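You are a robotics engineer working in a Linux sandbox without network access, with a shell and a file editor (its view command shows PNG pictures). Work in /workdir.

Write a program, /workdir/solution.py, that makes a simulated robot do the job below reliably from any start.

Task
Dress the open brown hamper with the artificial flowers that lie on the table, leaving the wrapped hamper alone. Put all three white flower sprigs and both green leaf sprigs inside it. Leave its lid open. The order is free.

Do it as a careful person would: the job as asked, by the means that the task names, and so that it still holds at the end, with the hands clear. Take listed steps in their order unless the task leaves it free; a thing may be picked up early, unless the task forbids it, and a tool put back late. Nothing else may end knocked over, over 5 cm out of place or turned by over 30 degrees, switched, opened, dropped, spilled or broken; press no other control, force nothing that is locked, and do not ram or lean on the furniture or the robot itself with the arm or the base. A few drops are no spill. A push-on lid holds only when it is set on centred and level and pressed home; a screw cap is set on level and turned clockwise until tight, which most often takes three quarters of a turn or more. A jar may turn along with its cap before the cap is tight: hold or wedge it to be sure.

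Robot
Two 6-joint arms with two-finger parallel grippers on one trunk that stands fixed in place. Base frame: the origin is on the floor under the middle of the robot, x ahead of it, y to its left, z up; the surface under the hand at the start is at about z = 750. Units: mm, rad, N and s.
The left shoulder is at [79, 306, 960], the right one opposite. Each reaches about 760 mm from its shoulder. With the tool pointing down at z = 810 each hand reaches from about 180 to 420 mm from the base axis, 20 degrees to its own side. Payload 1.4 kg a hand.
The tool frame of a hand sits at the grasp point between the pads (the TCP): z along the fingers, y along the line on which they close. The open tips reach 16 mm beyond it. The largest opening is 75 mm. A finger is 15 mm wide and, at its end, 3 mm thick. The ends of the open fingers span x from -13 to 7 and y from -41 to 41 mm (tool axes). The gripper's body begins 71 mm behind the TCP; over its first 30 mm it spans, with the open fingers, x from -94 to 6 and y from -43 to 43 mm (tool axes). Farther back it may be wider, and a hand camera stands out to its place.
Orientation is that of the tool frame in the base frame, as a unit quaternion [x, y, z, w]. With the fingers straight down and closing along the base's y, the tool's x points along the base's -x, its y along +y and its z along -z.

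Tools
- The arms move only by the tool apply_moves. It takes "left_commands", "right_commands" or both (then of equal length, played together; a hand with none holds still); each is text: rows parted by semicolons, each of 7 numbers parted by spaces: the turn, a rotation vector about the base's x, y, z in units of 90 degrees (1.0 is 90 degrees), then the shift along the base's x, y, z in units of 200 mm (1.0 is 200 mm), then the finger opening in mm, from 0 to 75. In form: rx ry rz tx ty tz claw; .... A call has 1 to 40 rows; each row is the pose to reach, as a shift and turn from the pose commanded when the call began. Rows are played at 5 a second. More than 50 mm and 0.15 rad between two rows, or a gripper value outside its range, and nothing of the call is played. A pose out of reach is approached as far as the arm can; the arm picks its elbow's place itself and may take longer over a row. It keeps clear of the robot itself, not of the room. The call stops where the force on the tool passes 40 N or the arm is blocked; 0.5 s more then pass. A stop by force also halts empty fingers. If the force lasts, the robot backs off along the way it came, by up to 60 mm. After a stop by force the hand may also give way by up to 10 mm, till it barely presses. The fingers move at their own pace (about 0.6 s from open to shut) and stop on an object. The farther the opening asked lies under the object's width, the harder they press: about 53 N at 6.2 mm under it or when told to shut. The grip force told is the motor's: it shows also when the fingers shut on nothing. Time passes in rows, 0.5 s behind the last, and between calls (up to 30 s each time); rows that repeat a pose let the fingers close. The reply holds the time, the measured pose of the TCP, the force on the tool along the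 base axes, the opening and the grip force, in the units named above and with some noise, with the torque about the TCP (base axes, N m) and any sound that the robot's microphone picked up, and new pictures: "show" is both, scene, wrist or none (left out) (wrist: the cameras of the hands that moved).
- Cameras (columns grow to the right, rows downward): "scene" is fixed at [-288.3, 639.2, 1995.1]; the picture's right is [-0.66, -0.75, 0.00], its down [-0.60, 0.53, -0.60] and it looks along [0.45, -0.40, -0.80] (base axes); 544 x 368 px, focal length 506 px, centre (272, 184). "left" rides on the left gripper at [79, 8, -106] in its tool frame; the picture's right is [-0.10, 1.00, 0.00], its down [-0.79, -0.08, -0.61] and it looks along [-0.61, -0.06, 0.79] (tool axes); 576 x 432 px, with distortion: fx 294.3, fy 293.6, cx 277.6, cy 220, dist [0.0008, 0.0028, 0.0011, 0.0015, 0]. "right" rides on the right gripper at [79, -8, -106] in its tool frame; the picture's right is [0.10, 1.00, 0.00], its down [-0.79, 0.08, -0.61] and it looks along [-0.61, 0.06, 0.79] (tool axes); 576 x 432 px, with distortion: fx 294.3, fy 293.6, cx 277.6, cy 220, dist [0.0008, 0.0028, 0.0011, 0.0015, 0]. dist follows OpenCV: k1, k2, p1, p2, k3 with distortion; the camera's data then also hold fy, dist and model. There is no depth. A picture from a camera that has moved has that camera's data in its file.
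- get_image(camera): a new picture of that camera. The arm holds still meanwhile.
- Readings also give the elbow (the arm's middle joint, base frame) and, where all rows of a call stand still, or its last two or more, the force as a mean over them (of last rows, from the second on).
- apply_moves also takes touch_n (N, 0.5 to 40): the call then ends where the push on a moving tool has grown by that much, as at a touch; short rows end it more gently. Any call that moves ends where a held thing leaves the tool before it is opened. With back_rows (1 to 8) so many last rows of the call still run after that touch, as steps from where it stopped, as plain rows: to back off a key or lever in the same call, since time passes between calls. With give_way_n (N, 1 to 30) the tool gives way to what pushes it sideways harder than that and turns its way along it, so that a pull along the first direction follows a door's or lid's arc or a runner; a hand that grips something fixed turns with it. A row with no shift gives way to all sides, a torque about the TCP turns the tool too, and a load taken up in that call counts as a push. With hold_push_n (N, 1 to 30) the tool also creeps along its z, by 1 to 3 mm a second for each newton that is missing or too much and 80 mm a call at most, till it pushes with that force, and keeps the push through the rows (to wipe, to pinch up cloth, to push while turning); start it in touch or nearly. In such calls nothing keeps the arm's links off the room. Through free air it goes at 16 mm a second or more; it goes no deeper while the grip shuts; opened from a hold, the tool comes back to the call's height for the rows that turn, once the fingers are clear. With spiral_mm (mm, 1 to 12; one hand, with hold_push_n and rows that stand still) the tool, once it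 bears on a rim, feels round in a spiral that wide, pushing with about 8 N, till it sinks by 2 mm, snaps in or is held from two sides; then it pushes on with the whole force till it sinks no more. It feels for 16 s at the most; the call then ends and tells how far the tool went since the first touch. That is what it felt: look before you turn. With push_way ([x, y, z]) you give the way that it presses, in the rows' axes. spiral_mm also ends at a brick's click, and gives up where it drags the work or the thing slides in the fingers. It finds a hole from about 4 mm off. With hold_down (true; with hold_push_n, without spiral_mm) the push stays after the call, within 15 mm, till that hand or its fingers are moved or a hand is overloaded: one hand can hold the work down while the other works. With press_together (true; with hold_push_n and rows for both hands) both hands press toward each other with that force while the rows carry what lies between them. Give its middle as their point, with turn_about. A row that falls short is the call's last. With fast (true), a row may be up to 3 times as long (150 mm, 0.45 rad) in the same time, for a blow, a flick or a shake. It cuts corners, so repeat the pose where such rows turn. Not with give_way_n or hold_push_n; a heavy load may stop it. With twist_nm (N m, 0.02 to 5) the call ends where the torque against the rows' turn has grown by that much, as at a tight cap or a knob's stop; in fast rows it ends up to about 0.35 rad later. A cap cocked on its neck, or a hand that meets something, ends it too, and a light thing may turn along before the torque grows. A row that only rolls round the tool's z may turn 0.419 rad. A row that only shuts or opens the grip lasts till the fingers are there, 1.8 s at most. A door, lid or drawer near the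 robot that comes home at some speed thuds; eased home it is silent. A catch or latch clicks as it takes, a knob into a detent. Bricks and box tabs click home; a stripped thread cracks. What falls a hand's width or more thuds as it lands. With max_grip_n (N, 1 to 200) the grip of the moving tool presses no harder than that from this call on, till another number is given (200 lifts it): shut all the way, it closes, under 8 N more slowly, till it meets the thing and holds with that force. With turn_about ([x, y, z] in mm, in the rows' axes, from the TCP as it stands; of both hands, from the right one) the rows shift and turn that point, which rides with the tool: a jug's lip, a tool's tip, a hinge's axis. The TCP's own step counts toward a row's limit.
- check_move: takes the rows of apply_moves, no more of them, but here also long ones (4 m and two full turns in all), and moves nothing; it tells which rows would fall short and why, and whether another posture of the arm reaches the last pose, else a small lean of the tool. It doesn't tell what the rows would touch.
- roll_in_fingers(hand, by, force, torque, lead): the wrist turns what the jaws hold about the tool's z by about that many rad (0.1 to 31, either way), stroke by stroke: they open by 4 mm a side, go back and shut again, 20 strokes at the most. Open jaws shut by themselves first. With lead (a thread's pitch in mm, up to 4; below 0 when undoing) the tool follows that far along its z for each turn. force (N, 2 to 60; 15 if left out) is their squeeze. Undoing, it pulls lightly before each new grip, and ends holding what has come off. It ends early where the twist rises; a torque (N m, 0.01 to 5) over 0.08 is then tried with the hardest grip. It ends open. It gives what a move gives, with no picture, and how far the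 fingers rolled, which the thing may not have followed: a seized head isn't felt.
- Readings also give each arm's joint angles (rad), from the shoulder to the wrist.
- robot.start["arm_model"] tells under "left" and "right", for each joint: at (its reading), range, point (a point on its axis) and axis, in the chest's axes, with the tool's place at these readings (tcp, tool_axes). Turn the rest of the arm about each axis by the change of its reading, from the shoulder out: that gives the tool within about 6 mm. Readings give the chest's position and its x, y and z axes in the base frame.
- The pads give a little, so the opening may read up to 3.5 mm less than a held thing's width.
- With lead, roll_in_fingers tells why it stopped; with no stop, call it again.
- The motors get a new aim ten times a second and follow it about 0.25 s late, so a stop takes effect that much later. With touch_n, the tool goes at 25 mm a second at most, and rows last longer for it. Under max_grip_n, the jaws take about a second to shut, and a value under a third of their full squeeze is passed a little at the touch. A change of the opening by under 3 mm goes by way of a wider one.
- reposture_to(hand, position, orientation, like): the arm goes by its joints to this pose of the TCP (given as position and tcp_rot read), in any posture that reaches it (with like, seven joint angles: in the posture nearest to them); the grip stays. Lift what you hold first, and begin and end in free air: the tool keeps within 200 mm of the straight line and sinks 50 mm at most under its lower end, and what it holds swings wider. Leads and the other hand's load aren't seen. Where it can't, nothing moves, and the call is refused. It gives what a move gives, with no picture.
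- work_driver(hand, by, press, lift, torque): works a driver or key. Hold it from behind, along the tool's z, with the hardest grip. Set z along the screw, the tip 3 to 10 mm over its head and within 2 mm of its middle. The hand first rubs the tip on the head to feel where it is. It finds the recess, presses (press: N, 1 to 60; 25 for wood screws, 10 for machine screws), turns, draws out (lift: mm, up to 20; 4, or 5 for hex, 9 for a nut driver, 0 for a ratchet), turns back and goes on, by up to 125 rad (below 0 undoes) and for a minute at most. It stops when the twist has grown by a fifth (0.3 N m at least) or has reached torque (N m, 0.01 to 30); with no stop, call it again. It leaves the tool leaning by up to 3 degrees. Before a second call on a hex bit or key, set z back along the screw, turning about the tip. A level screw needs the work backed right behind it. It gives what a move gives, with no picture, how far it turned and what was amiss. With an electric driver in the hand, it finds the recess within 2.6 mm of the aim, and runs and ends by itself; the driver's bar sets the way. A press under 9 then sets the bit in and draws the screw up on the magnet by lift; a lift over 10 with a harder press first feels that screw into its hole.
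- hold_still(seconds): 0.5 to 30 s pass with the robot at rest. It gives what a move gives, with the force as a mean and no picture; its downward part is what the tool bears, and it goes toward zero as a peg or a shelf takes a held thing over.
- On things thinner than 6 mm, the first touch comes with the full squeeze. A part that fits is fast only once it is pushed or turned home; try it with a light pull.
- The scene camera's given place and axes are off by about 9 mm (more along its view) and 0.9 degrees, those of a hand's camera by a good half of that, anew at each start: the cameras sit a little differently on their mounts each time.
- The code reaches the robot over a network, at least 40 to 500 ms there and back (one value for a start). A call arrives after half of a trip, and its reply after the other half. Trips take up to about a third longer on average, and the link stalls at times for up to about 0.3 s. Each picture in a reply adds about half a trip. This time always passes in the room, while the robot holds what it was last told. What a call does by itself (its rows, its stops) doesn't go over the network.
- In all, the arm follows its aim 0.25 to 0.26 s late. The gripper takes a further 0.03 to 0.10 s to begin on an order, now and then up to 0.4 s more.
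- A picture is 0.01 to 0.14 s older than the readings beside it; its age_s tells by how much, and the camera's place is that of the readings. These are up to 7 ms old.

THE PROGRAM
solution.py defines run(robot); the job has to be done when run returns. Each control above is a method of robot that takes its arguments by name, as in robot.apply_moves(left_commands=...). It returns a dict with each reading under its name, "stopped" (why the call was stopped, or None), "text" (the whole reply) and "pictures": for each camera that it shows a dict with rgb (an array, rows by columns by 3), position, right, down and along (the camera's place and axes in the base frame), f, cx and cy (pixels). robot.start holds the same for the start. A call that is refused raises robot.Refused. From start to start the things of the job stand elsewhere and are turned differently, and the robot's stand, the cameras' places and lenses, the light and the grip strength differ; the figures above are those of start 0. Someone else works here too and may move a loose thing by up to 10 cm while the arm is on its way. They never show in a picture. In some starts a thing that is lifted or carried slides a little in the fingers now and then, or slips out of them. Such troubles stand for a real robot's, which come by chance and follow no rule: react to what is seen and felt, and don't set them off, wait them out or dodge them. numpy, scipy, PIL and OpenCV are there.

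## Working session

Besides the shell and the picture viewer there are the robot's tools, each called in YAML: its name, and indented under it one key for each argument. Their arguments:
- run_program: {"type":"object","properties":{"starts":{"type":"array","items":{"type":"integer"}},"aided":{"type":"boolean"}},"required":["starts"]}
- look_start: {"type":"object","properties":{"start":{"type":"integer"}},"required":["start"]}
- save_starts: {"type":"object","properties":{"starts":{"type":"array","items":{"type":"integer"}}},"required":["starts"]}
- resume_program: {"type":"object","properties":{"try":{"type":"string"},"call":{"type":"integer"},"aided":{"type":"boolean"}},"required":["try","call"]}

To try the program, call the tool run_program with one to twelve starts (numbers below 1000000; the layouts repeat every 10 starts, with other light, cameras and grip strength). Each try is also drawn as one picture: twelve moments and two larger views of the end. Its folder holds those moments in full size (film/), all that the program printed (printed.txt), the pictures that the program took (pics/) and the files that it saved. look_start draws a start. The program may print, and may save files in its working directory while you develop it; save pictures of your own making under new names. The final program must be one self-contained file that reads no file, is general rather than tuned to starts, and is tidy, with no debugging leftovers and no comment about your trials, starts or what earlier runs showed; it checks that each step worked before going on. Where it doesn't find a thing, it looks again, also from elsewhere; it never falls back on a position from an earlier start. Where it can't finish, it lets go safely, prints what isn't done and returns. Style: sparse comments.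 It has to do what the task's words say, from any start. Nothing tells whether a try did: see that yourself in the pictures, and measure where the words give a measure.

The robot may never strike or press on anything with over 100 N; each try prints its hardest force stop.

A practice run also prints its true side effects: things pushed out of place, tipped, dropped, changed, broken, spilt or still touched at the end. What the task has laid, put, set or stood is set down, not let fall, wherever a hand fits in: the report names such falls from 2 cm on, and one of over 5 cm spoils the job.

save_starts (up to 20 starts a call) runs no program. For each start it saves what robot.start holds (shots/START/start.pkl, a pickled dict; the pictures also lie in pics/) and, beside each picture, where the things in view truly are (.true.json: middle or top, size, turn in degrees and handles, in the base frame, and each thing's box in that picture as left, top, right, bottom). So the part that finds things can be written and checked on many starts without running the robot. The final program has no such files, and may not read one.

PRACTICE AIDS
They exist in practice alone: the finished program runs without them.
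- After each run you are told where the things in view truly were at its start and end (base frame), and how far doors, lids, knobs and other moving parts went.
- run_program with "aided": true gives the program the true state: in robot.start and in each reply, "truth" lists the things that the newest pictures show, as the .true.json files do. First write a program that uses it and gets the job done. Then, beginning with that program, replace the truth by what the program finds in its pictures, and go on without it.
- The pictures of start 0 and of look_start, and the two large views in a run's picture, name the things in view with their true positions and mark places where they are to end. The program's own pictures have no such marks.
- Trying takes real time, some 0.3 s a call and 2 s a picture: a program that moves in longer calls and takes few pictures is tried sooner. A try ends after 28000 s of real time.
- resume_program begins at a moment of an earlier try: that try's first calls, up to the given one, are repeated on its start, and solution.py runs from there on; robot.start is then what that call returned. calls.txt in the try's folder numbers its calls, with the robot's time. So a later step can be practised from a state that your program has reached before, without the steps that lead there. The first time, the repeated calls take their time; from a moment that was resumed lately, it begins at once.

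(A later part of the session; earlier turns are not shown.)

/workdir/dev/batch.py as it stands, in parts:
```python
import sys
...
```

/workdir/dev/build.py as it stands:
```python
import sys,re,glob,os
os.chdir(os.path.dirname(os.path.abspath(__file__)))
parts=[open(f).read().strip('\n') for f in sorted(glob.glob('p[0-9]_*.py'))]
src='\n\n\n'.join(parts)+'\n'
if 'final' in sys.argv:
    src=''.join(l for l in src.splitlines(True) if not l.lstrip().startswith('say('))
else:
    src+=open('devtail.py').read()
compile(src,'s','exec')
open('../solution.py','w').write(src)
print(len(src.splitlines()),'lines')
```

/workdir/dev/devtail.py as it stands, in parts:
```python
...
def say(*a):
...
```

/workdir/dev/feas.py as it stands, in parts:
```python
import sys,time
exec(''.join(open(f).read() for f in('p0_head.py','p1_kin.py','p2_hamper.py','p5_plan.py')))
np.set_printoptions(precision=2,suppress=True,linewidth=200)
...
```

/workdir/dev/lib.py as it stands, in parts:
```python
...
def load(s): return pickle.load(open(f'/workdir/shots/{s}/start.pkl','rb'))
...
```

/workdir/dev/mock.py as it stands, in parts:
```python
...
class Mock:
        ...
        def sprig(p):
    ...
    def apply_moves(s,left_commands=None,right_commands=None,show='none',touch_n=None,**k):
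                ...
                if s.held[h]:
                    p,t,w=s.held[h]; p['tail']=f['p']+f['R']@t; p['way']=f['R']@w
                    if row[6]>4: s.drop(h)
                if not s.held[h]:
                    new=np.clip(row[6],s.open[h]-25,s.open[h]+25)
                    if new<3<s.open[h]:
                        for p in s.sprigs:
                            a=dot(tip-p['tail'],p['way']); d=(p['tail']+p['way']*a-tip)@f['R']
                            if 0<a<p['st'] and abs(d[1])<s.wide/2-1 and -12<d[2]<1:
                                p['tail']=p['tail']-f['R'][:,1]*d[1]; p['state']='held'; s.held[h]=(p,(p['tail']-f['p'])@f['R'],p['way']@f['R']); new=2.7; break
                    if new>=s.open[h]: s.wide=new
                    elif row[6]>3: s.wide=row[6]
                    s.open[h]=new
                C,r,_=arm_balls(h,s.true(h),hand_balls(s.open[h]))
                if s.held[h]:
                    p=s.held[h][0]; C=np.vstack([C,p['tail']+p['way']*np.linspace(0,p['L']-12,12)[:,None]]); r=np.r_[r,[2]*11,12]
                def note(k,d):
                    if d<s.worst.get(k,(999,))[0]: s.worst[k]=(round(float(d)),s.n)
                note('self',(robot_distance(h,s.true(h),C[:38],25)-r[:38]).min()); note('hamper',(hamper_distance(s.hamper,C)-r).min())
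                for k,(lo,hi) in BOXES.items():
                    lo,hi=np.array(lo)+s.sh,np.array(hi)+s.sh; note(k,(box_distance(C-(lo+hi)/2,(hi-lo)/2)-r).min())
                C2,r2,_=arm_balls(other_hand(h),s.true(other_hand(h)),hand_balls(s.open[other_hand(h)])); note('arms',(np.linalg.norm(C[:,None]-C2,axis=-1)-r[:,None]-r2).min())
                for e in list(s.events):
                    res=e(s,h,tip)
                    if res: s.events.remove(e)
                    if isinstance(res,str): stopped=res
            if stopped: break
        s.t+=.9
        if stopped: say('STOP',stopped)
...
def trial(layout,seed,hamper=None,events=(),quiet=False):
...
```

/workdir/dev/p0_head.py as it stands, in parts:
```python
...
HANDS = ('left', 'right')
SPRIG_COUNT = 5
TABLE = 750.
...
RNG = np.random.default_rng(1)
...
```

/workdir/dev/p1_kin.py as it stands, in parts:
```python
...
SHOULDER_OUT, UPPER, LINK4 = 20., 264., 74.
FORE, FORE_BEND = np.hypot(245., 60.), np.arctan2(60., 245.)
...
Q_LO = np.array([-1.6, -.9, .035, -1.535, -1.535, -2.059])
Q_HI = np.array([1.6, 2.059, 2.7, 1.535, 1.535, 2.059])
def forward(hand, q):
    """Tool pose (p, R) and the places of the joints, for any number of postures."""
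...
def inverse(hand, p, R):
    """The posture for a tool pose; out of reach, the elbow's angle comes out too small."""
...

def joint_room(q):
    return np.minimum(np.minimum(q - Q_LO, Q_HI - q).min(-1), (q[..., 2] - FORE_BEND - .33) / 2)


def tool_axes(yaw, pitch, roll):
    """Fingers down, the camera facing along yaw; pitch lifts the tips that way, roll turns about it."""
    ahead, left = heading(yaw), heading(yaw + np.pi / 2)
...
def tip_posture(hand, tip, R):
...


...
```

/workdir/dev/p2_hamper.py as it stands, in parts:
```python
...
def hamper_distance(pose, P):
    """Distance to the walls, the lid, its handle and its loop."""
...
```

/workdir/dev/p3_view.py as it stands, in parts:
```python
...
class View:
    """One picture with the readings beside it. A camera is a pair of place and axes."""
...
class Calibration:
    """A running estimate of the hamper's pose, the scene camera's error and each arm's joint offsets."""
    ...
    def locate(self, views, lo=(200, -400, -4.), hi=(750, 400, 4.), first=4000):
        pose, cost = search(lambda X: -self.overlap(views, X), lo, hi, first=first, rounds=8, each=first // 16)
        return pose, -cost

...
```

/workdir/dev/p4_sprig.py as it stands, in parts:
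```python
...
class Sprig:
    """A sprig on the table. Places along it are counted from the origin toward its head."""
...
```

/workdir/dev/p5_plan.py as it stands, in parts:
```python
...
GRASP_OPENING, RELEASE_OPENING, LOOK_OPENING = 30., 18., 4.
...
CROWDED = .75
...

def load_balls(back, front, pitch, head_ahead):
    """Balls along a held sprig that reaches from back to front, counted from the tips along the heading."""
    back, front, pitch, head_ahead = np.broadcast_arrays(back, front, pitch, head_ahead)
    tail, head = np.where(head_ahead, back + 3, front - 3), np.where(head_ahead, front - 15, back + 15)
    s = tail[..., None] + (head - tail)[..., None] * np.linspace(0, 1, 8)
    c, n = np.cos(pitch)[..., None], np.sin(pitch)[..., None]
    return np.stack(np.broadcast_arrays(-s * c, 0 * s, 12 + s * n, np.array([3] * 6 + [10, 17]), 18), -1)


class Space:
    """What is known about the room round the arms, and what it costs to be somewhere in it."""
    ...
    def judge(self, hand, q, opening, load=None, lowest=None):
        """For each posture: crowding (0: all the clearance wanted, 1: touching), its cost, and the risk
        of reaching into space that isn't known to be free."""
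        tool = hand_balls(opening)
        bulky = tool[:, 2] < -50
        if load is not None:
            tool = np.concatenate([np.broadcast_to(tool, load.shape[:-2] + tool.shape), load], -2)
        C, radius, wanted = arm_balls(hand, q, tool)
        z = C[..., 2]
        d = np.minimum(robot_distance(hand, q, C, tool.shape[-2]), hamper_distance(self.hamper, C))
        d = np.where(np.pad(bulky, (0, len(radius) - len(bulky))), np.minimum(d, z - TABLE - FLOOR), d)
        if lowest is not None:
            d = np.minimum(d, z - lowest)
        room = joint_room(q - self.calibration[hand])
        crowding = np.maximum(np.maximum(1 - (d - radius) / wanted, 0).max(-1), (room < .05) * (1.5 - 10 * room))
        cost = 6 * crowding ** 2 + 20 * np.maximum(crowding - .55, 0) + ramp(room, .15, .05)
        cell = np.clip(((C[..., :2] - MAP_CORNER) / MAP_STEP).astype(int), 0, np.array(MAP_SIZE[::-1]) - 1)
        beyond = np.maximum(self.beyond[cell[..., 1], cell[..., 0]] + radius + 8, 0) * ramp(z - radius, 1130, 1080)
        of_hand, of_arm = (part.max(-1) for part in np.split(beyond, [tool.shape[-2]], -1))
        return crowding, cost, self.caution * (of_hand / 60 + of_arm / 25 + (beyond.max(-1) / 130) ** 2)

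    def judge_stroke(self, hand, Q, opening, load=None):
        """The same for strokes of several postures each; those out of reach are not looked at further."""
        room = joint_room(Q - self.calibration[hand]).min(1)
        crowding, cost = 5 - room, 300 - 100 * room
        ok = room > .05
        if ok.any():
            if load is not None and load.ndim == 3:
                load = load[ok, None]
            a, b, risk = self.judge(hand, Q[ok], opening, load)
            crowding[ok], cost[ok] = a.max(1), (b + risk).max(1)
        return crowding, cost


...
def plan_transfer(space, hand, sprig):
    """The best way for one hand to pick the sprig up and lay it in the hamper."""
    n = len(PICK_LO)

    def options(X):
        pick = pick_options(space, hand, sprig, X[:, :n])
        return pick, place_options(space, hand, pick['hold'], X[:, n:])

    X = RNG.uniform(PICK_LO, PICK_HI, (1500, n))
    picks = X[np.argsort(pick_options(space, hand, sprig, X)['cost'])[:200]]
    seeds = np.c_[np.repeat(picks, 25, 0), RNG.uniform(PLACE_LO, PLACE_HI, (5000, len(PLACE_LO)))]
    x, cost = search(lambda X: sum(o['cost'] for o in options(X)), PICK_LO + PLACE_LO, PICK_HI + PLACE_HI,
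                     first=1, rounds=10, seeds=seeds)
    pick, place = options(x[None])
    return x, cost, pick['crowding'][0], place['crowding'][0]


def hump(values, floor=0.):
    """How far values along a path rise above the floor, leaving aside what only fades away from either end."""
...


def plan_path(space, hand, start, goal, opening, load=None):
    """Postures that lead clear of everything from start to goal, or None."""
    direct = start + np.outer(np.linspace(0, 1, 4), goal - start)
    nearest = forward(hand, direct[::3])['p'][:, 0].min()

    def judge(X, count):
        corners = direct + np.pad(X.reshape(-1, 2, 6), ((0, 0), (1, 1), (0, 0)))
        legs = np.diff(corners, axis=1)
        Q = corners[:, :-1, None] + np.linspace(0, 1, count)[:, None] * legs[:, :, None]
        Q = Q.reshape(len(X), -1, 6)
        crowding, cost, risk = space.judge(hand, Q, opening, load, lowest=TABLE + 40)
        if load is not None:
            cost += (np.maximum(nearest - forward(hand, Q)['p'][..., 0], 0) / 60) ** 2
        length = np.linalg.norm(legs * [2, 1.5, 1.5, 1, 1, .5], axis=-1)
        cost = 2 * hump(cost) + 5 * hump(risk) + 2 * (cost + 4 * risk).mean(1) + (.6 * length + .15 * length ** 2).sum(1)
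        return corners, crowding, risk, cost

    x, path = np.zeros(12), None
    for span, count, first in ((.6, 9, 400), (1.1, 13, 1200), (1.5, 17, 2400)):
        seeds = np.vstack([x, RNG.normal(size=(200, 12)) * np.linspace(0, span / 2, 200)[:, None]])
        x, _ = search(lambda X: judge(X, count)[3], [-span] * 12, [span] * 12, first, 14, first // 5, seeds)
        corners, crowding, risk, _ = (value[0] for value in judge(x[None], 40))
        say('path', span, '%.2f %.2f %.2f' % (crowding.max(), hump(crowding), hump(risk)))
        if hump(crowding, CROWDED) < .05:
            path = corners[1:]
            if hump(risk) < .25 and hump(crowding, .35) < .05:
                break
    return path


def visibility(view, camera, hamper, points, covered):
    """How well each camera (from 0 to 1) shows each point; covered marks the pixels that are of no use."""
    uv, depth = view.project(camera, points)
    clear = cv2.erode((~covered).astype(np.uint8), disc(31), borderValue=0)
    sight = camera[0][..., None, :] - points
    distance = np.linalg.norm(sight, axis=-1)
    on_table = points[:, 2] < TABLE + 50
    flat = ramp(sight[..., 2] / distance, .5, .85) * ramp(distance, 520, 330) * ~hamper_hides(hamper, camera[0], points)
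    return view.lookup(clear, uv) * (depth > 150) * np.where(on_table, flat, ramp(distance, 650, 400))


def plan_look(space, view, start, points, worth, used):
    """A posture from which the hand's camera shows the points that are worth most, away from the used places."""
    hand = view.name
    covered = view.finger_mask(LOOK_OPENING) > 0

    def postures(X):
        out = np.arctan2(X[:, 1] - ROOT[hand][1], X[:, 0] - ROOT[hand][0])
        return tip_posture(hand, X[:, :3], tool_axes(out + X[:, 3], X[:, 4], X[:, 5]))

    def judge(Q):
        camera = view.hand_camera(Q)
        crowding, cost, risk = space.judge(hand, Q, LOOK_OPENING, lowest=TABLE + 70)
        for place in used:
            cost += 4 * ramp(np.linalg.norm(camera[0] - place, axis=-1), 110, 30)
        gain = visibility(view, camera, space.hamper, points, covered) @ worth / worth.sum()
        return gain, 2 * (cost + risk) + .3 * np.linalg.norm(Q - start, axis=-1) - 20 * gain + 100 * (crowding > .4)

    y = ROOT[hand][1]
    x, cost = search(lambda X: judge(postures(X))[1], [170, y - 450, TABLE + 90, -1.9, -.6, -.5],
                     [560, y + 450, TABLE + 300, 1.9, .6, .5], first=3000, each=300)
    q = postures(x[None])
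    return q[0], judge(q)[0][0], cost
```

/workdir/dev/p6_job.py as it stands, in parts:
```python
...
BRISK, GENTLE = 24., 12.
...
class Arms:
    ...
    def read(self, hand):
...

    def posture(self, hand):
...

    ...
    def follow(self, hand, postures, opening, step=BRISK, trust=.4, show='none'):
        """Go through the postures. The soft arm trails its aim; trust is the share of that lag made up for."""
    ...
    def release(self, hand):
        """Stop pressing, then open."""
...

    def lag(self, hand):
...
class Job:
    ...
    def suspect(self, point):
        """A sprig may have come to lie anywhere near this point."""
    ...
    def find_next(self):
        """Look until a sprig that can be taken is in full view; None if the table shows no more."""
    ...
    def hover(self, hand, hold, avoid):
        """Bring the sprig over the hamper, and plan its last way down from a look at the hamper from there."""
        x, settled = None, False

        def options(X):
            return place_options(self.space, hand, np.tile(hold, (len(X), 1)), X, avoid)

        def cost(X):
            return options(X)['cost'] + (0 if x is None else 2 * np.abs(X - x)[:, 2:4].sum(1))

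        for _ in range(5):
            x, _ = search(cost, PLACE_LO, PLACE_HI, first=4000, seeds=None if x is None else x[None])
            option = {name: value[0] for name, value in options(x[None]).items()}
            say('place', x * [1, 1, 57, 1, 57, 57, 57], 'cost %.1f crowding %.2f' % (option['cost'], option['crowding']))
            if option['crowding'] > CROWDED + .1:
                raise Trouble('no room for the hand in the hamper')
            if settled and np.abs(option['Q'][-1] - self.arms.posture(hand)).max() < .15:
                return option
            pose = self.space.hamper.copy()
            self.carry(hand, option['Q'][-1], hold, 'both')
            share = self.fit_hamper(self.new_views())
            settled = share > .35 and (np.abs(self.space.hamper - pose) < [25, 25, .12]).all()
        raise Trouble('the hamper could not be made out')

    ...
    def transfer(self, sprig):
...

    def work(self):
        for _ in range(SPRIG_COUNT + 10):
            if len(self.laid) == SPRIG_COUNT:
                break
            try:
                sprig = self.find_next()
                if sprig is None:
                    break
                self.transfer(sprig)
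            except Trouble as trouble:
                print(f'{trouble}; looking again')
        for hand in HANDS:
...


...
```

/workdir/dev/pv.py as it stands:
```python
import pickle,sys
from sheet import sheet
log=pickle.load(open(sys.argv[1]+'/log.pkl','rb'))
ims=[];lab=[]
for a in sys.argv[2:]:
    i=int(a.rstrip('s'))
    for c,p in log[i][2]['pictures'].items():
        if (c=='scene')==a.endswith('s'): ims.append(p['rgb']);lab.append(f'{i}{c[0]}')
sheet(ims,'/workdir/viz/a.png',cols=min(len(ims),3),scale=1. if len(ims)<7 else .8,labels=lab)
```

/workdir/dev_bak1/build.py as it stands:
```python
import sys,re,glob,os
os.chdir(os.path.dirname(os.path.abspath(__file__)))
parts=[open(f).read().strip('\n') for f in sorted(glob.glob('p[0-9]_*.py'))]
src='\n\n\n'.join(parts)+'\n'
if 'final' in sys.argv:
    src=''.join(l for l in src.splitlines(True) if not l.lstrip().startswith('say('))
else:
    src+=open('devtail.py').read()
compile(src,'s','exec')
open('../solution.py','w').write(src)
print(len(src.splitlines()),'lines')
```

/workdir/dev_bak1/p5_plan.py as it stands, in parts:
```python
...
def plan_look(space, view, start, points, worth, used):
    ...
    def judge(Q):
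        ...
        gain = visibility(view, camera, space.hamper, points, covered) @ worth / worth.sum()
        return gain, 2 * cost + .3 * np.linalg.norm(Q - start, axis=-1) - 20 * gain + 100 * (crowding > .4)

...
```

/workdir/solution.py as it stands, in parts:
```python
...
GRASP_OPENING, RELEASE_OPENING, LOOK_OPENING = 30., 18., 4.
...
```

```bash
cd /workdir/dev; export OMP_NUM_THREADS=1; python3 - <<'EOF'
s=open('mock.py').read()
s=s.replace("""                def note(k,d):
                    if d<s.worst.get(k,(999,))[0]: s.worst[k]=(round(float(d)),s.n)
""","""                def note(k,d):
                    i=int(np.argmin(d))%len(C); d=d.min()
                    if d<s.worst.get(k,(999,))[0]: s.worst[k]=(round(float(d)),s.n)+((h[0]+str(i),'/'.join(f.name for f in traceback.extract_stack()[:-2] if f.name in('look','pick','hover','place','park','put_back','travel')),str(C[i].round().astype(int))) if d<12-10*(k=='hamper') else ())
""")
s=s.replace("-r[:38]).min())","-r[:38]))").replace("(hamper_distance(s.hamper,C)-r).min())","(hamper_distance(s.hamper,C)-r))").replace("(hi-lo)/2)-r).min())","(hi-lo)/2)-r))")
open('mock.py','w').write(s)
EOF
(python3 mock.py 1 > /tmp/m1.txt 2>&1 &) ; python3 mock.py 7 > /tmp/m7.txt; sleep 8; grep RESULT /tmp/m1.txt /tmp/m7.txt | cut -c1-400; grep -E "^\[(2[0-9]) " /tmp/m7.txt | grep -v match| cut -c1-200;  grep -E "^\[(6[6-9]|7[0-7]) " /tmp/m1.txt | grep -v match| cut -c1-200
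```

```text
/tmp/m7.txt:RESULT 7 7 None 5 t284 calls 82 pics 44 cpu 52 {'joint': 9, 'self': (22, 1), 'hamper': (10, 42), 'organiser': (-34, 29, 'l49', 'place/hover/travel', '[ 647  350 1017]'), 'wrapped': (56, 59), 'tin': (41, 60), 'jar': (127, 60), 'arms': (293, 67)} falls [4, 4, 7, 5, 4] []
[20 t77] hamper [ 442.7   83.3 -121.4] share 1.00 [array([ 0.1, -0.1, -0.1, -0.6, -0.3, -1.2]), array([ 0.3,  0.5, -0. , -0.9,  0.7,  0.3])]
[20 t77] found []
[20 t77] look left gain 0.96 cost -17.9
[20 t77] path 0.6 0.01 0.00 0.02
[22 t85] hamper [ 442.8   83.4 -121.4] share 0.98 [array([ 0.1, -0.1, -0.1, -0.6, -0.3, -1.2]), array([ 0.3,  0.5, -0. , -0.9,  0.7,  0.2])]
[22 t85] found [<[476. 349.] a318 L190 st95 r22 W>, <[498. 303.] a182 L165 st117 r22 W>]
[22 t85] transfer left <[476. 349.] a318 L190 st95 r22 W> [86.2  1.  -1.5 -5.3  5.1] cost 5.4 [39.6  4.5]
[22 t85] path 0.6 0.24 0.08 0.24
[24 t94] again (array([ 5. , -0.4,  0. ]), 2)
[25 t96] again (array([-1.7,  1.1,  0. ]), -1)
[25 t96] low [-0.2 -0.8 28. ] offset 0.0
[26 t98] pressed [6.8 0.2 1.3] [ 6.5  0.2 15.3] [0. 0. 0.]
[27 t100] grip 2.7 [ 7.  -0.2  0. ]
[28 t103] place [10.4 16.7 26.4  0.2 -1.4 -5.   4.3] cost 0.2 crowding 0.06
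[28 t103] path 0.6 0.92 0.63 0.18
[28 t103] path 1.1 0.64 0.35 0.18
[28 t103] path 1.5 0.48 0.20 0.19
```

```bash
cd /workdir/dev; export OMP_NUM_THREADS=1; python3 - <<'EOF'
s=open('p5_plan.py').read()
s=s.replace('''        """For each posture: crowding (0: all the clearance wanted, 1: touching), its cost, and the risk
        of reaching into space that isn't known to be free."""''','''        """For each posture: crowding (0: all the clearance wanted, 1: touching), a cost, and how far it
        reaches into space that isn't known to be free."""''')
s=s.replace('''        return crowding, cost, self.caution * (of_hand / 60 + of_arm / 25 + (beyond.max(-1) / 130) ** 2)
''','''        depth = np.maximum(of_hand, of_arm)
        return crowding, cost + self.caution * (of_hand / 60 + of_arm / 25 + (depth / 130) ** 2), depth
''')
s=s.replace('''            a, b, risk = self.judge(hand, Q[ok], opening, load)
            crowding[ok], cost[ok] = a.max(1), (b + risk).max(1)''','''            crowding[ok], cost[ok], _ = (value.max(1) for value in self.judge(hand, Q[ok], opening, load))''')
s=s.replace("crowding, cost, risk = space.judge(hand, Q, opening, load, lowest=TABLE + 40)","crowding, cost, depth = space.judge(hand, Q, opening, load, lowest=TABLE + 40)")
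s=s.replace("""        cost = 2 * hump(cost) + 5 * hump(risk) + 2 * (cost + 4 * risk).mean(1) + (.6 * length + .15 * length ** 2).sum(1)
        return corners, crowding, risk, cost""","""        cost = 2 * hump(cost) + hump(depth) / 5 + (2 * cost + depth / 6).mean(1) + (.6 * length + .15 * length ** 2).sum(1)
        return corners, crowding, depth, cost""")
s=s.replace("corners, crowding, risk, _ = (value","corners, crowding, depth, _ = (value").replace("hump(crowding), hump(risk)))","hump(crowding), hump(depth)))").replace("if hump(risk) < .25 and","if hump(depth, 10) < 5 and")
s=s.replace("crowding, cost, risk = space.judge(hand, Q, LOOK_OPENING","crowding, cost, _ = space.judge(hand, Q, LOOK_OPENING").replace("2 * (cost + risk) + .3","2 * cost + .3")
open('p5_plan.py','w').write(s)
EOF
cat > t3.py <<'EOF'
# capture planning problems
import mock, copy
from mock import *
probs=[]
pp,pt=mock.plan_path,mock.plan_transfer
def state(space): return dict(free=space.free.copy(),beyond=space.beyond.copy(),state=space.calibration.state.copy())
def plan_path(space,*a): probs.append(('path',state(space),a)); return pp(space,*a)
def plan_transfer(space,hand,sprig): probs.append(('transfer',state(space),(hand,dict(sprig.__dict__)))); return pt(space,hand,sprig)
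mock.plan_path,mock.plan_transfer=plan_path,plan_transfer
for l in sys.argv[2:]: trial(int(l),int(l),quiet=True)
pickle.dump(probs,open(sys.argv[1],'wb'))
EOF
(python3 t3.py /tmp/pr1.pkl 7 3 > /tmp/m1.txt 2>&1 &); python3 t3.py /tmp/pr2.pkl 1 4 | cut -c1-400; sleep 10; cut -c1-400 /tmp/m1.txt
```

```text
RESULT 1 1 None 5 t268 calls 81 pics 44 cpu 104 {'joint': -237, 'self': (4, 21, 'r0', 'look/travel/park/travel', '[ -44  -35 1291]'), 'hamper': (8, 38), 'organiser': (30, 43), 'wrapped': (53, 10), 'tin': (40, 8), 'jar': (127, 11), 'arms': (228, 19)} falls [7, 4, 1, 7, 4] ['5 of 5 sprigs are in the hamper']
RESULT 4 4 None 5 t255 calls 77 pics 42 cpu 61 {'joint': 9, 'self': (40, 64), 'hamper': (8, 20), 'organiser': (6, 53, 'l26', 'pick', '[580 302 937]'), 'wrapped': (57, 68), 'tin': (41, 70), 'jar': (126, 70), 'arms': (329, 42)} falls [3, 7, 5, 6, 6] ['5 of 5 sprigs are in the hamper']
RESULT 7 7 None 5 t269 calls 80 pics 42 cpu 98 {'joint': 9, 'self': (22, 1), 'hamper': (9, 37), 'organiser': (23, 41), 'wrapped': (56, 70), 'tin': (41, 72), 'jar': (128, 71), 'arms': (290, 12)} falls [7, 1, 4, 6, 5] ['5 of 5 sprigs are in the hamper']
RESULT 3 3 None 5 t291 calls 82 pics 42 cpu 76 {'joint': -242, 'self': (21, 1), 'hamper': (6, 24), 'organiser': (42, 74), 'wrapped': (29, 22), 'tin': (37, 59), 'jar': (124, 59), 'arms': (179, 17)} falls [5, 8, 3, 11, 5] ['5 of 5 sprigs are in the hamper']
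```

```bash
cd /workdir/dev; export OMP_NUM_THREADS=1; python3 - <<'EOF'
s=open('p1_kin.py').read()
s=s.replace('''def joint_room(q):
    return np.minimum(np.minimum(q - Q_LO, Q_HI - q).min(-1), (q[..., 2] - FORE_BEND - .33) / 2)
''','''def joint_room(q):
    """How far a posture is from the joints' ends, a straight elbow, and a wrist right over the shoulder."""
    wrist_out = np.sin(np.cumsum(q[..., 1:4], -1) - [0, FORE_BEND, 0]) @ [UPPER, FORE, LINK4]
    return np.minimum.reduce([np.minimum(q - Q_LO, Q_HI - q).min(-1), (q[..., 2] - FORE_BEND - .33) / 2,
                              (wrist_out - 70) / 400])
''')
open('p1_kin.py','w').write(s)
EOF
cat > t4.py <<'EOF'
import mock, types
from mock import *
mock.say=lambda *a:None
probs=pickle.load(open('/tmp/pr1.pkl','rb'))+pickle.load(open('/tmp/pr2.pkl','rb'))
views=[View(pickle.load(open('/workdir/shots/0/start.pkl','rb')),'scene')]
def mk(st):
    c=Calibration(views); c.state=st['state']; sp=Space(c); sp.free=st['free']; sp.beyond=st['beyond']; return sp
s0=mock.search
def de(keep,share,F):
    def search(cost, lo, hi, first=2500, rounds=7, each=400, seeds=None):
        lo, hi = np.array(lo, float), np.array(hi, float); RNG=mock.RNG
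        X = RNG.uniform(lo, hi, (first, len(lo)))
        if seeds is not None: X = np.vstack([np.clip(seeds, lo, hi), X])
        c = cost(X)
        rounds*=2; each//=2
        for k in range(rounds):
            best = np.argsort(c)[:int(keep*(1-.75*k/rounds))]
            X, c = X[best], c[best]
            a,b,d=X[(RNG.random((3,each))**[[2],[1],[1]]*len(X)).astype(int)]
            step = RNG.normal(size=a.shape) * (RNG.random(a.shape) < .3) * (hi - lo) * .14 * .1 ** (k/rounds)
            new = np.clip(a + np.where(RNG.random((each,1))<share, F*(b-d)*RNG.uniform(.3,1.7,(each,1)), step), lo, hi)
            X, c = np.vstack([X, new]), np.r_[c, cost(new)]
        return X[np.argmin(c)], c.min()
    return search
V=dict(old=s0,a=de(40,.5,.6),b=de(40,0,.6),c=de(60,.7,.5),d=de(24,.4,.7))
kind=sys.argv[1]
res={k:[] for k in V}
for kd,st,a in probs:
    if kd!=kind: continue
    sp=mk(st); row={}
    for k,f in V.items():
        got=[]
        def wrap(*aa,**kk):
            out=f(*aa,**kk); got.append(out[1])
            if kind=='path': raise StopIteration
            return out
        mock.search=wrap; cs=[]
        for seed in range(2):
            mock.RNG=np.random.default_rng(seed); got.clear()
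            try:
                mock.plan_path(sp,*a) if kind=='path' else mock.plan_transfer(sp,a[0],Sprig(**a[1]))
            except StopIteration: pass
            cs.append(got[0])
        row[k]=cs
        if k=='old' and (min(cs)>60 or (kind=='path' and min(cs)<4)): break
    else:
        m=min(map(min,row.values()))
        for k in V: res[k]+=[c-m for c in row[k]]
for k,v in res.items(): print(kind,k,len(v),'mean %.2f med %.2f p90 %.2f'%(np.mean(v),np.median(v),np.percentile(v,90)))
EOF
(python3 t4.py path > /tmp/m1.txt 2>&1 &); python3 t4.py transfer; sleep 20; cat /tmp/m1.txt
```

```text
transfer old 62 mean 0.67 med 0.36 p90 1.35
transfer a 62 mean 0.52 med 0.17 p90 1.27
transfer b 62 mean 0.48 med 0.17 p90 1.16
transfer c 62 mean 0.48 med 0.15 p90 1.14
transfer d 62 mean 0.50 med 0.11 p90 1.24
path old 58 mean 1.41 med 0.51 p90 3.91
path a 58 mean 0.59 med 0.13 p90 1.34
path b 58 mean 0.51 med 0.10 p90 1.16
path c 58 mean 0.57 med 0.20 p90 1.38
path d 58 mean 0.50 med 0.09 p90 1.82
```

```bash
cd /workdir/dev; export OMP_NUM_THREADS=1; python3 - <<'EOF'
s=open('p5_plan.py').read()
old=s[s.index("def search("):s.index("def load_balls")]
new='''def search(cost, lo, hi, first, rounds, each, seeds=None):
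    """Minimise a cost over a box by sampling, then by ever finer sampling round the best."""
    lo, hi = np.array(lo, float), np.array(hi, float)
    X = RNG.uniform(lo, hi, (first, len(lo)))
    if seeds is not None:
        X = np.vstack([np.clip(seeds, lo, hi), X])
    c = cost(X)
    for done in np.arange(rounds) / rounds:
        best = np.argsort(c)[:int(40 - 30 * done)]
        X, c = X[best], c[best]
        parents = X[(RNG.random(each) ** 2 * len(X)).astype(int)]
        step = RNG.normal(size=parents.shape) * (RNG.random(parents.shape) < max(.3, 2 / len(lo)))
        new = np.clip(parents + step * (hi - lo) * .14 * .1 ** done, lo, hi)
        X, c = np.vstack([X, new]), np.r_[c, cost(new)]
    return X[np.argmin(c)], c.min()


'''
s=s.replace(old,new)
s=s.replace("first=1, rounds=10, seeds=seeds)","1, 30, 200, seeds)")
s=s.replace("first, 14, first // 5, seeds)","first, 30, first // 8, seeds)")
s=s.replace("first=3000, each=300)","3000, 16, 150)")
open('p5_plan.py','w').write(s)
s=open('p3_view.py').read()
s=s.replace("lo, hi, first=first, rounds=8, each=first // 16)","lo, hi, first, 16, first // 32)")
open('p3_view.py','w').write(s)
s=open('p6_job.py').read()
s=s.replace("first=4000, seeds=None if","4000, 16, 200, None if")
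open('p6_job.py','w').write(s)
EOF
grep -n "search(" p*.py; (python3 mock.py 7 0 1 2 3 > /tmp/m1.txt 2>&1 &) ; python3 mock.py 4 5 6 8 9 | cut -c1-400; sleep 25; cut -c1-400 /tmp/m1.txt
```

```text
p3_view.py:176:        pose, cost = search(lambda X: -self.overlap(views, X), lo, hi, first, 16, first // 32)
p5_plan.py:9:def search(cost, lo, hi, first, rounds, each, seeds=None):
p5_plan.py:148:    x, cost = search(lambda X: sum(o['cost'] for o in options(X)), PICK_LO + PLACE_LO, PICK_HI + PLACE_HI,
p5_plan.py:180:        x, _ = search(lambda X: judge(X, count)[3], [-span] * 12, [span] * 12, first, 30, first // 8, seeds)
p5_plan.py:219:    x, cost = search(lambda X: judge(postures(X))[1], [170, y - 450, TABLE + 90, -1.9, -.6, -.5],
p6_job.py:327:            x, _ = search(cost, PLACE_LO, PLACE_HI, 4000, 16, 200, None if x is None else x[None])
RESULT 4 4 None 5 t244 calls 75 pics 42 cpu 45 {'joint': 9, 'self': (20, 46), 'hamper': (12, 19), 'organiser': (13, 63), 'wrapped': (35, 21), 'tin': (43, 35), 'jar': (129, 35), 'arms': (341, 73)} falls [2, 4, 2, 6, 6] ['5 of 5 sprigs are in the hamper']
RESULT 5 5 None 5 t303 calls 89 pics 52 cpu 51 {'joint': 9, 'self': (40, 15), 'hamper': (11, 31), 'organiser': (42, 81), 'wrapped': (32, 35), 'tin': (41, 48), 'jar': (124, 49), 'arms': (234, 12)} falls [4, 4, 5, 7, 6] ['5 of 5 sprigs are in the hamper']
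RESULT 6 6 None 5 t277 calls 86 pics 48 cpu 53 {'joint': 9, 'self': (43, 86), 'hamper': (10, 40), 'organiser': (43, 53), 'wrapped': (61, 36), 'tin': (44, 36), 'jar': (129, 35), 'arms': (237, 3)} falls [4, 3, 5, 8, 4] ['5 of 5 sprigs are in the hamper']
RESULT 8 8 None 5 t256 calls 78 pics 42 cpu 61 {'joint': 9, 'self': (25, 35), 'hamper': (9, 34), 'organiser': (33, 39), 'wrapped': (51, 55), 'tin': (41, 55), 'jar': (117, 53), 'arms': (149, 3)} falls [4, 3, 4, 6, 5] ['5 of 5 sprigs are in the hamper']
RESULT 9 9 None 5 t256 calls 78 pics 44 cpu 54 {'joint': 9, 'self': (42, 31), 'hamper': (9, 74), 'organiser': (43, 51), 'wrapped': (56, 67), 'tin': (44, 69), 'jar': (129, 68), 'arms': (225, 33)} falls [3, 6, 5, 9, 5] ['5 of 5 sprigs are in the hamper']
RESULT 7 7 None 5 t323 calls 97 pics 50 cpu 103 {'joint': 9, 'self': (20, 23), 'hamper': (9, 87), 'organiser': (14, 88), 'wrapped': (60, 72), 'tin': (44, 72), 'jar': (129, 71), 'arms': (225, 3)} falls [4, 4, 13, 6, 5, 8] ['no clear path for the left arm; looking again', '5 of 5 sprigs are in the hamper']
RESULT 0 0 None 5 t252 calls 75 pics 44 cpu 44 {'joint': 9, 'self': (44, 28), 'hamper': (15, 27), 'organiser': (21, 2), 'wrapped': (31, 1), 'tin': (43, 65), 'jar': (129, 65), 'arms': (188, 44)} falls [2, 6, 4, 3, 6] ['5 of 5 sprigs are in the hamper']
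RESULT 1 1 None 5 t263 calls 80 pics 42 cpu 72 {'joint': 9, 'self': (12, 36), 'hamper': (8, 42), 'organiser': (29, 39), 'wrapped': (57, 55), 'tin': (41, 55), 'jar': (113, 55), 'arms': (230, 78)} falls [4, 3, 2, 6, 3] ['5 of 5 sprigs are in the hamper']
RESULT 2 2 None 5 t247 calls 75 pics 46 cpu 47 {'joint': 9, 'self': (29, 19), 'hamper': (4, 1), 'organiser': (43, 37), 'wrapped': (54, 63), 'tin': (40, 63), 'jar': (129, 64), 'arms': (181, 3)} falls [6, 2, 5, 7, 6] ['5 of 5 sprigs are in the hamper']
```

```bash
cd /workdir/dev; export OMP_NUM_THREADS=1; python3 t3.py /tmp/pr3.pkl 7 >/dev/null; cat > t5.py <<'EOF'
import mock, types
from mock import *
out=[]
mock.say=lambda *a:out.append(a[1:])
probs=sum((pickle.load(open(f,'rb')) for f in sys.argv[1:]),[])
views=[View(pickle.load(open('/workdir/shots/0/start.pkl','rb')),'scene')]
def mk(st):
    c=Calibration(views); c.state=st['state']; sp=Space(c); sp.free=st['free']; sp.beyond=st['beyond']; return sp
for i,(kd,st,a) in enumerate(probs):
    if kd!='path' or len(a)<5 or a[4] is None: continue
    sp=mk(st)
    for seed in range(2):
        mock.RNG=np.random.default_rng(seed); out.clear(); t=time.time()
        p=mock.plan_path(sp,*a)
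        if len(out)>1: print(i,a[0],np.degrees(a[1]).round(),np.degrees(a[2]).round(),out,'%.1fs'%(time.time()-t), None if p is None else forward(a[0],np.vstack([a[1],p]))['p'].round().astype(int).tolist())
        else: break
EOF
python3 t5.py /tmp/pr3.pkl /tmp/pr2.pkl | cut -c1-330
```

```text
13 left [  9.  29.  97.  38. -13.  48.] [-32.  40.  59.  70.  14. -20.] [(0.6, '0.88 0.23 4.98'), (1.1, '0.90 0.25 5.00'), (1.5, '0.83 0.18 0.00')] 7.0s None
13 left [  9.  29.  97.  38. -13.  48.] [-32.  40.  59.  70.  14. -20.] [(0.6, '0.86 0.23 0.00'), (1.1, '0.87 0.23 0.00'), (1.5, '0.84 0.19 0.00')] 7.4s None
14 left [  9.  29.  97.  38. -13.  48.] [  9.  28.  98.  39. -13.  49.] [(0.6, '0.83 0.18 3.40'), (1.1, '0.82 0.18 0.00'), (1.5, '0.78 0.17 0.00')] 7.6s [[474, 360, 851], [447, 308, 1294], [441, 323, 1238], [466, 359, 852]]
14 left [  9.  29.  97.  38. -13.  48.] [  9.  28.  98.  39. -13.  49.] [(0.6, '0.77 0.53 0.00'), (1.1, '0.81 0.16 0.00'), (1.5, '0.81 0.17 0.00')] 7.6s [[474, 360, 851], [452, 330, 1197], [455, 306, 1233], [466, 359, 852]]
20 left [ 10.  19. 116.  28.  -3.  53.] [-31.  24.  81.  69.  -0.   1.] [(0.6, '0.56 0.54 3.00'), (1.1, '0.53 0.53 5.00'), (1.5, '0.27 0.12 3.02')] 7.2s [[418, 391, 842], [370, 417, 1006], [398, 263, 1132], [371, 111, 956]]
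37 left [  8.  21. 127. -17. -18.  -5.] [-27.  24.  89.  33. -21.  21.] [(0.6, '0.67 0.26 5.00'), (1.1, '0.66 0.36 0.00'), (1.5, '0.66 0.28 2.14')] 7.1s [[503, 308, 845], [496, 302, 1237], [507, 125, 1187], [460, 42, 942]]
54 left [ 14.  24. 107.  41.   5.  54.] [-28.  19.  90.  67.   6.   9.] [(0.6, '0.40 0.37 2.00'), (1.1, '0.36 0.11 0.53')] 2.3s [[395, 434, 849], [346, 443, 1130], [402, 243, 1076], [361, 167, 945]]
59 left [ 14.  33.  94.  46. -17.  12.] [-28.  26.  81.  66.  -8.  17.] [(0.6, '0.47 0.08 8.48'), (1.1, '0.50 0.12 5.98'), (1.5, '0.49 0.10 8.03')] 8.2s [[438, 357, 841], [346, 453, 1186], [398, 232, 1095], [386, 116, 941]]
59 left [ 14.  33.  94.  46. -17.  12.] [-28.  26.  81.  66.  -8.  17.] [(0.6, '0.45 0.08 11.97'), (1.1, '0.45 0.06 10.00'), (1.5, '0.45 0.10 9.02')] 7.8s [[438, 357, 841], [373, 451, 1193], [384, 252, 1056], [386, 116, 941]]
```

```bash
cd /workdir/dev; export OMP_NUM_THREADS=1; python3 - <<'EOF'
s=open('p5_plan.py').read()
old=s[s.index("def plan_path"):s.index("def visibility")]
new='''def plan_path(space, hand, start, goal, opening, load=None):
    """Postures that lead clear of everything from start to goal, or None."""
    direct = np.linspace(start, goal, 5)
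    ends = forward(hand, direct[::4])

    def judge(X, count):
        corners = direct + np.pad(X.reshape(-1, 3, 6), ((0, 0), (1, 1), (0, 0)))
        legs = np.diff(corners, axis=1)
        Q = (corners[:, :-1, None] + np.linspace(0, 1, count)[:, None] * legs[:, :, None]).reshape(len(X), -1, 6)
        crowding, cost, depth = space.judge(hand, Q, opening, load, lowest=TABLE + 40)
        if load is not None:
            cost += (np.maximum(ends['p'][:, 0].min() - forward(hand, Q)['p'][..., 0], 0) / 60) ** 2
        length = np.linalg.norm(legs * [2, 1.5, 1.5, 1, 1, .5], axis=-1)
        per_length = .6 + .15 * length + (cost + depth / 12).reshape(len(X), 4, count).mean(2)
        return corners, crowding, depth, 2 * hump(cost) + hump(depth) / 5 + (per_length * length).sum(1)

    def detours(count):
        """Paths that first draw up and back from either end."""
        shifts = RNG.uniform([-200, -120, 0], [40, 120, 330], (count, 2, 3)) * RNG.random((count, 1, 1)) ** .5
        first, last = np.moveaxis(inverse(hand, ends['p'] + shifts, ends['R']), 1, 0)
        corners = np.stack([first, (first + last) / 2, last], 1) - direct[1:4]
        return (corners + RNG.normal(size=corners.shape) * [[.1], [.25], [.1]]).reshape(count, -1)

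    best, path = np.zeros((1, 18)), None
    for count, effort in ((7, 50), (10, 120), (13, 250)):
        seeds = np.vstack([best * np.linspace(0, 1, 8)[:, None], detours(12 * effort)])
        best = search(lambda X: judge(X, count)[3], [-1.2] * 18, [1.2] * 18, 1, 36, effort, seeds)[0][None]
        corners, crowding, depth, c = (value[0] for value in judge(best, 30))
        say('path', '%.1f' % c, '%.2f %.2f %.2f' % (crowding.max(), hump(crowding), hump(depth)))
        if hump(crowding, CROWDED) < .05:
            path = corners[1:]
            if hump(depth, 10) < 6 and hump(crowding, .4) < .05:
                break
    return path


'''
s=s.replace(old,new)
s=s.replace("np.array([3] * 6 + [10, 17]), 18), -1)","np.array([0] * 6 + [5, 12]), 24), -1)")
open('p5_plan.py','w').write(s)
EOF
sed -i 's/if len(out)>1: print/if len(out)>1 or i in(13,14,20,37,54,59): print/' t5.py; python3 t5.py /tmp/pr3.pkl /tmp/pr2.pkl | cut -c1-330
```

```text
13 left [  9.  29.  97.  38. -13.  48.] [-32.  40.  59.  70.  14. -20.] [('12.5', '0.75 0.41 0.00'), ('11.8', '0.74 0.36 0.00'), ('12.2', '0.75 0.36 0.00')] 10.3s [[474, 360, 851], [449, 333, 1142], [477, 189, 1147], [487, 124, 1054], [453, 88, 943]]
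13 left [  9.  29.  97.  38. -13.  48.] [-32.  40.  59.  70.  14. -20.] [('10.5', '0.71 0.34 0.00'), ('11.4', '0.72 0.24 0.00'), ('11.3', '0.72 0.23 0.00')] 8.9s [[474, 360, 851], [454, 343, 1121], [479, 190, 1143], [482, 139, 1067], [453, 88, 943]]
14 left [  9.  29.  97.  38. -13.  48.] [  9.  28.  98.  39. -13.  49.] [('0.5', '0.65 0.00 0.00')] 0.6s [[474, 360, 851], [472, 360, 851], [470, 360, 851], [468, 360, 852], [466, 359, 852]]
14 left [  9.  29.  97.  38. -13.  48.] [  9.  28.  98.  39. -13.  49.] [('0.5', '0.65 0.00 0.00')] 0.6s [[474, 360, 851], [472, 360, 851], [470, 360, 851], [468, 360, 852], [466, 359, 852]]
20 left [ 10.  19. 116.  28.  -3.  53.] [-31.  24.  81.  69.  -0.   1.] [('15.5', '0.69 0.68 3.00'), ('5.0', '0.27 0.17 3.98')] 2.8s [[418, 391, 842], [369, 421, 989], [403, 347, 1165], [443, 154, 1139], [371, 111, 956]]
20 left [ 10.  19. 116.  28.  -3.  53.] [-31.  24.  81.  69.  -0.   1.] [('5.0', '0.27 0.25 3.98')] 0.7s [[418, 391, 842], [361, 429, 1047], [410, 317, 1148], [410, 141, 1028], [371, 111, 956]]
37 left [  8.  21. 127. -17. -18.  -5.] [-27.  24.  89.  33. -21.  21.] [('21.5', '0.75 0.37 4.98'), ('10.4', '0.66 0.34 5.00'), ('9.1', '0.66 0.23 5.00')] 8.3s [[503, 308, 845], [495, 304, 1247], [517, 242, 1282], [508, 95, 1162], [460, 42, 942]]
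37 left [  8.  21. 127. -17. -18.  -5.] [-27.  24.  89.  33. -21.  21.] [('24.8', '0.81 0.45 2.00'), ('9.4', '0.66 0.29 5.00'), ('8.2', '0.66 0.25 0.02')] 8.5s [[503, 308, 845], [516, 310, 1210], [525, 174, 1201], [516, 84, 1160], [460, 42, 942]]
54 left [ 14.  24. 107.  41.   5.  54.] [-28.  19.  90.  67.   6.   9.] [('5.0', '0.35 0.17 1.00')] 0.6s [[395, 434, 849], [318, 412, 895], [333, 472, 1068], [372, 233, 994], [361, 167, 945]]
54 left [ 14.  24. 107.  41.   5.  54.] [-28.  19.  90.  67.   6.   9.] [('7.0', '0.43 0.43 0.02')] 0.5s [[395, 434, 849], [322, 418, 978], [386, 360, 1184], [440, 217, 1137], [361, 167, 945]]
59 left [ 14.  33.  94.  46. -17.  12.] [-28.  26.  81.  66.  -8.  17.] [('10.0', '0.49 0.20 0.00'), ('10.0', '0.51 0.33 1.98'), ('10.0', '0.53 0.22 3.98')] 8.6s [[438, 357, 841], [357, 379, 888], [351, 304, 1022], [409, 193, 1031], [386, 116, 941]]
59 left [ 14.  33.  94.  46. -17.  12.] [-28.  26.  81.  66.  -8.  17.] [('12.4', '0.50 0.16 9.02'), ('11.0', '0.45 0.18 9.02'), ('9.6', '0.46 0.22 2.95')] 9.0s [[438, 357, 841], [433, 419, 968], [410, 373, 1087], [382, 225, 1039], [386, 116, 941]]
```

```bash
cd /workdir/dev; export OMP_NUM_THREADS=1; python3 - <<'EOF'
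s=open('p6_job.py').read()
old=s[s.index("    def work(self):"):]
new='''    def let_go(self, hand):
        """Lower a sprig that can't be taken anywhere till it rests on something, and leave it there."""
        arms = self.arms
        path = [arms.posture(hand)]
        tip, R = arms.tip(hand), forward(hand, path[0])['R']
        for height in np.arange(tip[2] - 20, TABLE - 20, -20):
            path.append(tip_posture(hand, np.r_[tip[:2], height], R))
            if not arms.follow(hand, path[-1], 0, GENTLE, trust=0) or np.linalg.norm(arms.lag(hand)) > 16:
                break
        arms.release(hand)
        arms.follow(hand, np.array(path[::-1]), RELEASE_OPENING, GENTLE, trust=0)
        self.suspect(tip)

    def attempt(self, step, *arguments):
        """Run a step; tells whether it went well. No hand holds anything afterwards."""
        try:
            step(*arguments)
            return True
        except (Trouble, self.arms.robot.Refused) as trouble:
            print(f'Step given up: {trouble}')
            for hand in filter(self.arms.holding, HANDS):
                self.let_go(hand)
            return False

    def fill_hamper(self):
        while len(self.laid) < SPRIG_COUNT and (sprig := self.find_next()):
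            self.transfer(sprig)

    def work(self):
        any(self.attempt(self.fill_hamper) for _ in range(12))
        for hand in HANDS:
            if not any(self.attempt(self.arms.park, hand) for _ in range(2)):
                print(f'Not done: the {hand} arm is not parked')
        print(f'{len(self.laid)} of {SPRIG_COUNT} sprigs are in the hamper')


def run(robot):
    Job(robot).work()
'''
s=s.replace(old,new)
open('p6_job.py','w').write(s)
EOF
python3 build.py; (python3 mock.py 7 1 > /tmp/m1.txt 2>&1 &) ; python3 mock.py 4 3 | cut -c1-400; sleep 25; cut -c1-400 /tmp/m1.txt
```

```text
1349 lines
RESULT 4 4 None 4 t240 calls 76 pics 44 cpu 34 {'joint': 9, 'self': (35, 60), 'hamper': (-8, 25, 'r39', 'place', '[ 323 -101  863]'), 'organiser': (40, 67), 'wrapped': (49, 20), 'tin': (44, 51), 'jar': (124, 51), 'arms': (339, 74)} falls [2, 31, 6, 3, 4] ['5 of 5 sprigs are in the hamper']
RESULT 3 3 None 5 t293 calls 82 pics 44 cpu 45 {'joint': 9, 'self': (29, 5), 'hamper': (6, 37), 'organiser': (43, 73), 'wrapped': (60, 45), 'tin': (44, 46), 'jar': (128, 46), 'arms': (179, 38)} falls [8, 20, 6, 2, 4] ['5 of 5 sprigs are in the hamper']
RESULT 7 7 None 5 t275 calls 82 pics 42 cpu 47 {'joint': 9, 'self': (37, 51), 'hamper': (11, 43), 'organiser': (29, 42), 'wrapped': (61, 71), 'tin': (44, 73), 'jar': (129, 72), 'arms': (225, 3)} falls [5, 10, 3, 5, 6] ['5 of 5 sprigs are in the hamper']
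RESULT 1 1 None 5 t249 calls 75 pics 42 cpu 45 {'joint': 9, 'self': (42, 18), 'hamper': (6, 39), 'organiser': (24, 39), 'wrapped': (51, 50), 'tin': (42, 53), 'jar': (127, 53), 'arms': (230, 17)} falls [5, 3, 4, 3, 6] ['5 of 5 sprigs are in the hamper']
```

```bash
cd /workdir/dev; export OMP_NUM_THREADS=1; python3 mock.py 4 | grep -vE "path|hamper \[" | head -40 | cut -c1-230
```

```text
[0 t0] found [<[487. 348.] a316 L204 st135 r22 W>]
[0 t0] found [<[ 438. -299.] a266 L186 st140 r22 W>, <[ 423. -196.] a181 L108 st68 r22>]
[0 t0] look right gain 0.87 cost -17.0
[2 t10] found []
[2 t10] look right gain 0.98 cost -19.2
[3 t16] found [<[ 518. -337.] a274 L221 st161 r22 W>, <[ 439. -300.] a266 L189 st141 r22 W>, <[ 455. -196.] a181 L172 st131 r22 W>]
[3 t16] transfer right <[ 439. -300.] a266 L189 st141 r22 W> [73.   0.4  0.2  1.3  1.5] cost 0.1 [-0. -0.]
[4 t19] match 2 0.12 [61. 56. 52. 46. 28. 13. 26. 44. 50. 55. 60.]
[4 t19] again (array([-0., -2.,  0.]), 2)
[5 t21] match 2 0.12 [60. 52. 47. 42. 24. 12. 23. 40. 48. 53. 58.]
[5 t21] again (array([-0.2, -2. ,  0. ]), 0)
[5 t21] low [ 4.4  2.8 32.1] offset 0.0
[6 t24] pressed [ 0.7  1.7 -0.7] [ 0.8  1.6 13.3] [0. 0. 0.]
[7 t25] grip 2.7 [ 0.6  1.6 -0.2]
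[8 t28] place [-13.7 -10.2 -20.6   0.    0.1  -0.8   8.1] cost 0.1 crowding -0.00
[10 t36] place [-15.8 -10.2 -20.6   0.    0.1  -0.6   7.9] cost 0.1 crowding 0.01
[11 t39] down [ 1.2 -1.4 64.3] [ 1.  -1.4  4.3] [0. 0. 0.]
[12 t41] down [ 1.4 -0.4  2.5] [ 1.3 -0.4  2.5] [0. 0. 0.]
[15 t48] laid 153
[15 t48] look right gain 0.98 cost -19.1
[17 t56] found [<[ 518. -338.] a275 L222 st163 r22 W>, <[ 453. -196.] a180 L174 st131 r22 W>]
[17 t56] transfer right <[ 518. -338.] a275 L222 st163 r22 W> [63.4  0.2  2.9 11.5  0.2] cost 3.5 [-0.   5.8]
[18 t59] match 2 0.02 [23. 19. 30. 39. 25.  3. 15. 33. 36. 41. 46.]
[18 t59] again (array([-0.1, -2. ,  0. ]), 0)
[19 t62] match 4 0.04 [21. 17. 30. 40. 26.  5. 14. 33. 37. 42. 46.]
[19 t62] again (array([ 0.1, -4. ,  0. ]), 0)
[19 t62] low [ 2.4  5.2 33.2] offset -0.5
[20 t64] pressed [ 0.8  2.6 -0.3] [ 0.9  2.5 13.7] [0. 0. 0.]
[21 t66] grip 2.7 [ 0.6  2.6 -0.3]
[22 t68] place [ 11.1  -0.2 -20.4   0.9   0.8  -9.1   6.8] cost 0.3 crowding 0.13
[24 t78] place [ 11.1  -0.4 -20.4   0.9   0.8  -9.1   6.7] cost 0.3 crowding 0.13
[25 t81] down [-0.  -0.3 64.3] [-0.2 -0.3  4.2] [0. 0. 0.]
[26 t84] down [0.6 0.4 2.6] [0.5 0.4 2.5] [0. 0. 0.]
[29 t90] laid 142
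[29 t90] look right gain 1.00 cost -19.8
[30 t92] found [<[ 366. -155.] a309 L162 st119 r22 W>, <[ 513. -257.] a275 L60 st53 r22>]
[30 t92] transfer right <[ 366. -155.] a309 L162 st119 r22 W> [99.5  0.9 -4.6 13.6  1.2] cost 2.3 [19.8 12.7]
[31 t98] match 2 0.02 [53. 52. 46. 43. 32.  2. 26. 41. 47. 55. 64.]
[31 t98] again (array([ 1. , -1.8,  0. ]), 0)
[32 t101] match 0 0.04 [56. 55. 49. 45. 29.  4. 27. 39. 43. 50. 58.]
```

```bash
cd /workdir/dev; export OMP_NUM_THREADS=1; sed -i "s/if 0<a<p\['st'\] and abs(d\[1\])/if 0<a<p['st'] and abs(d[0])<12 and abs(d[1])/" mock.py; grep -c "abs(d\[0\])<12" mock.py; nohup python3 batch.py 2 60 > /tmp/batch2.txt 2>&1 &
```

```text
1
```

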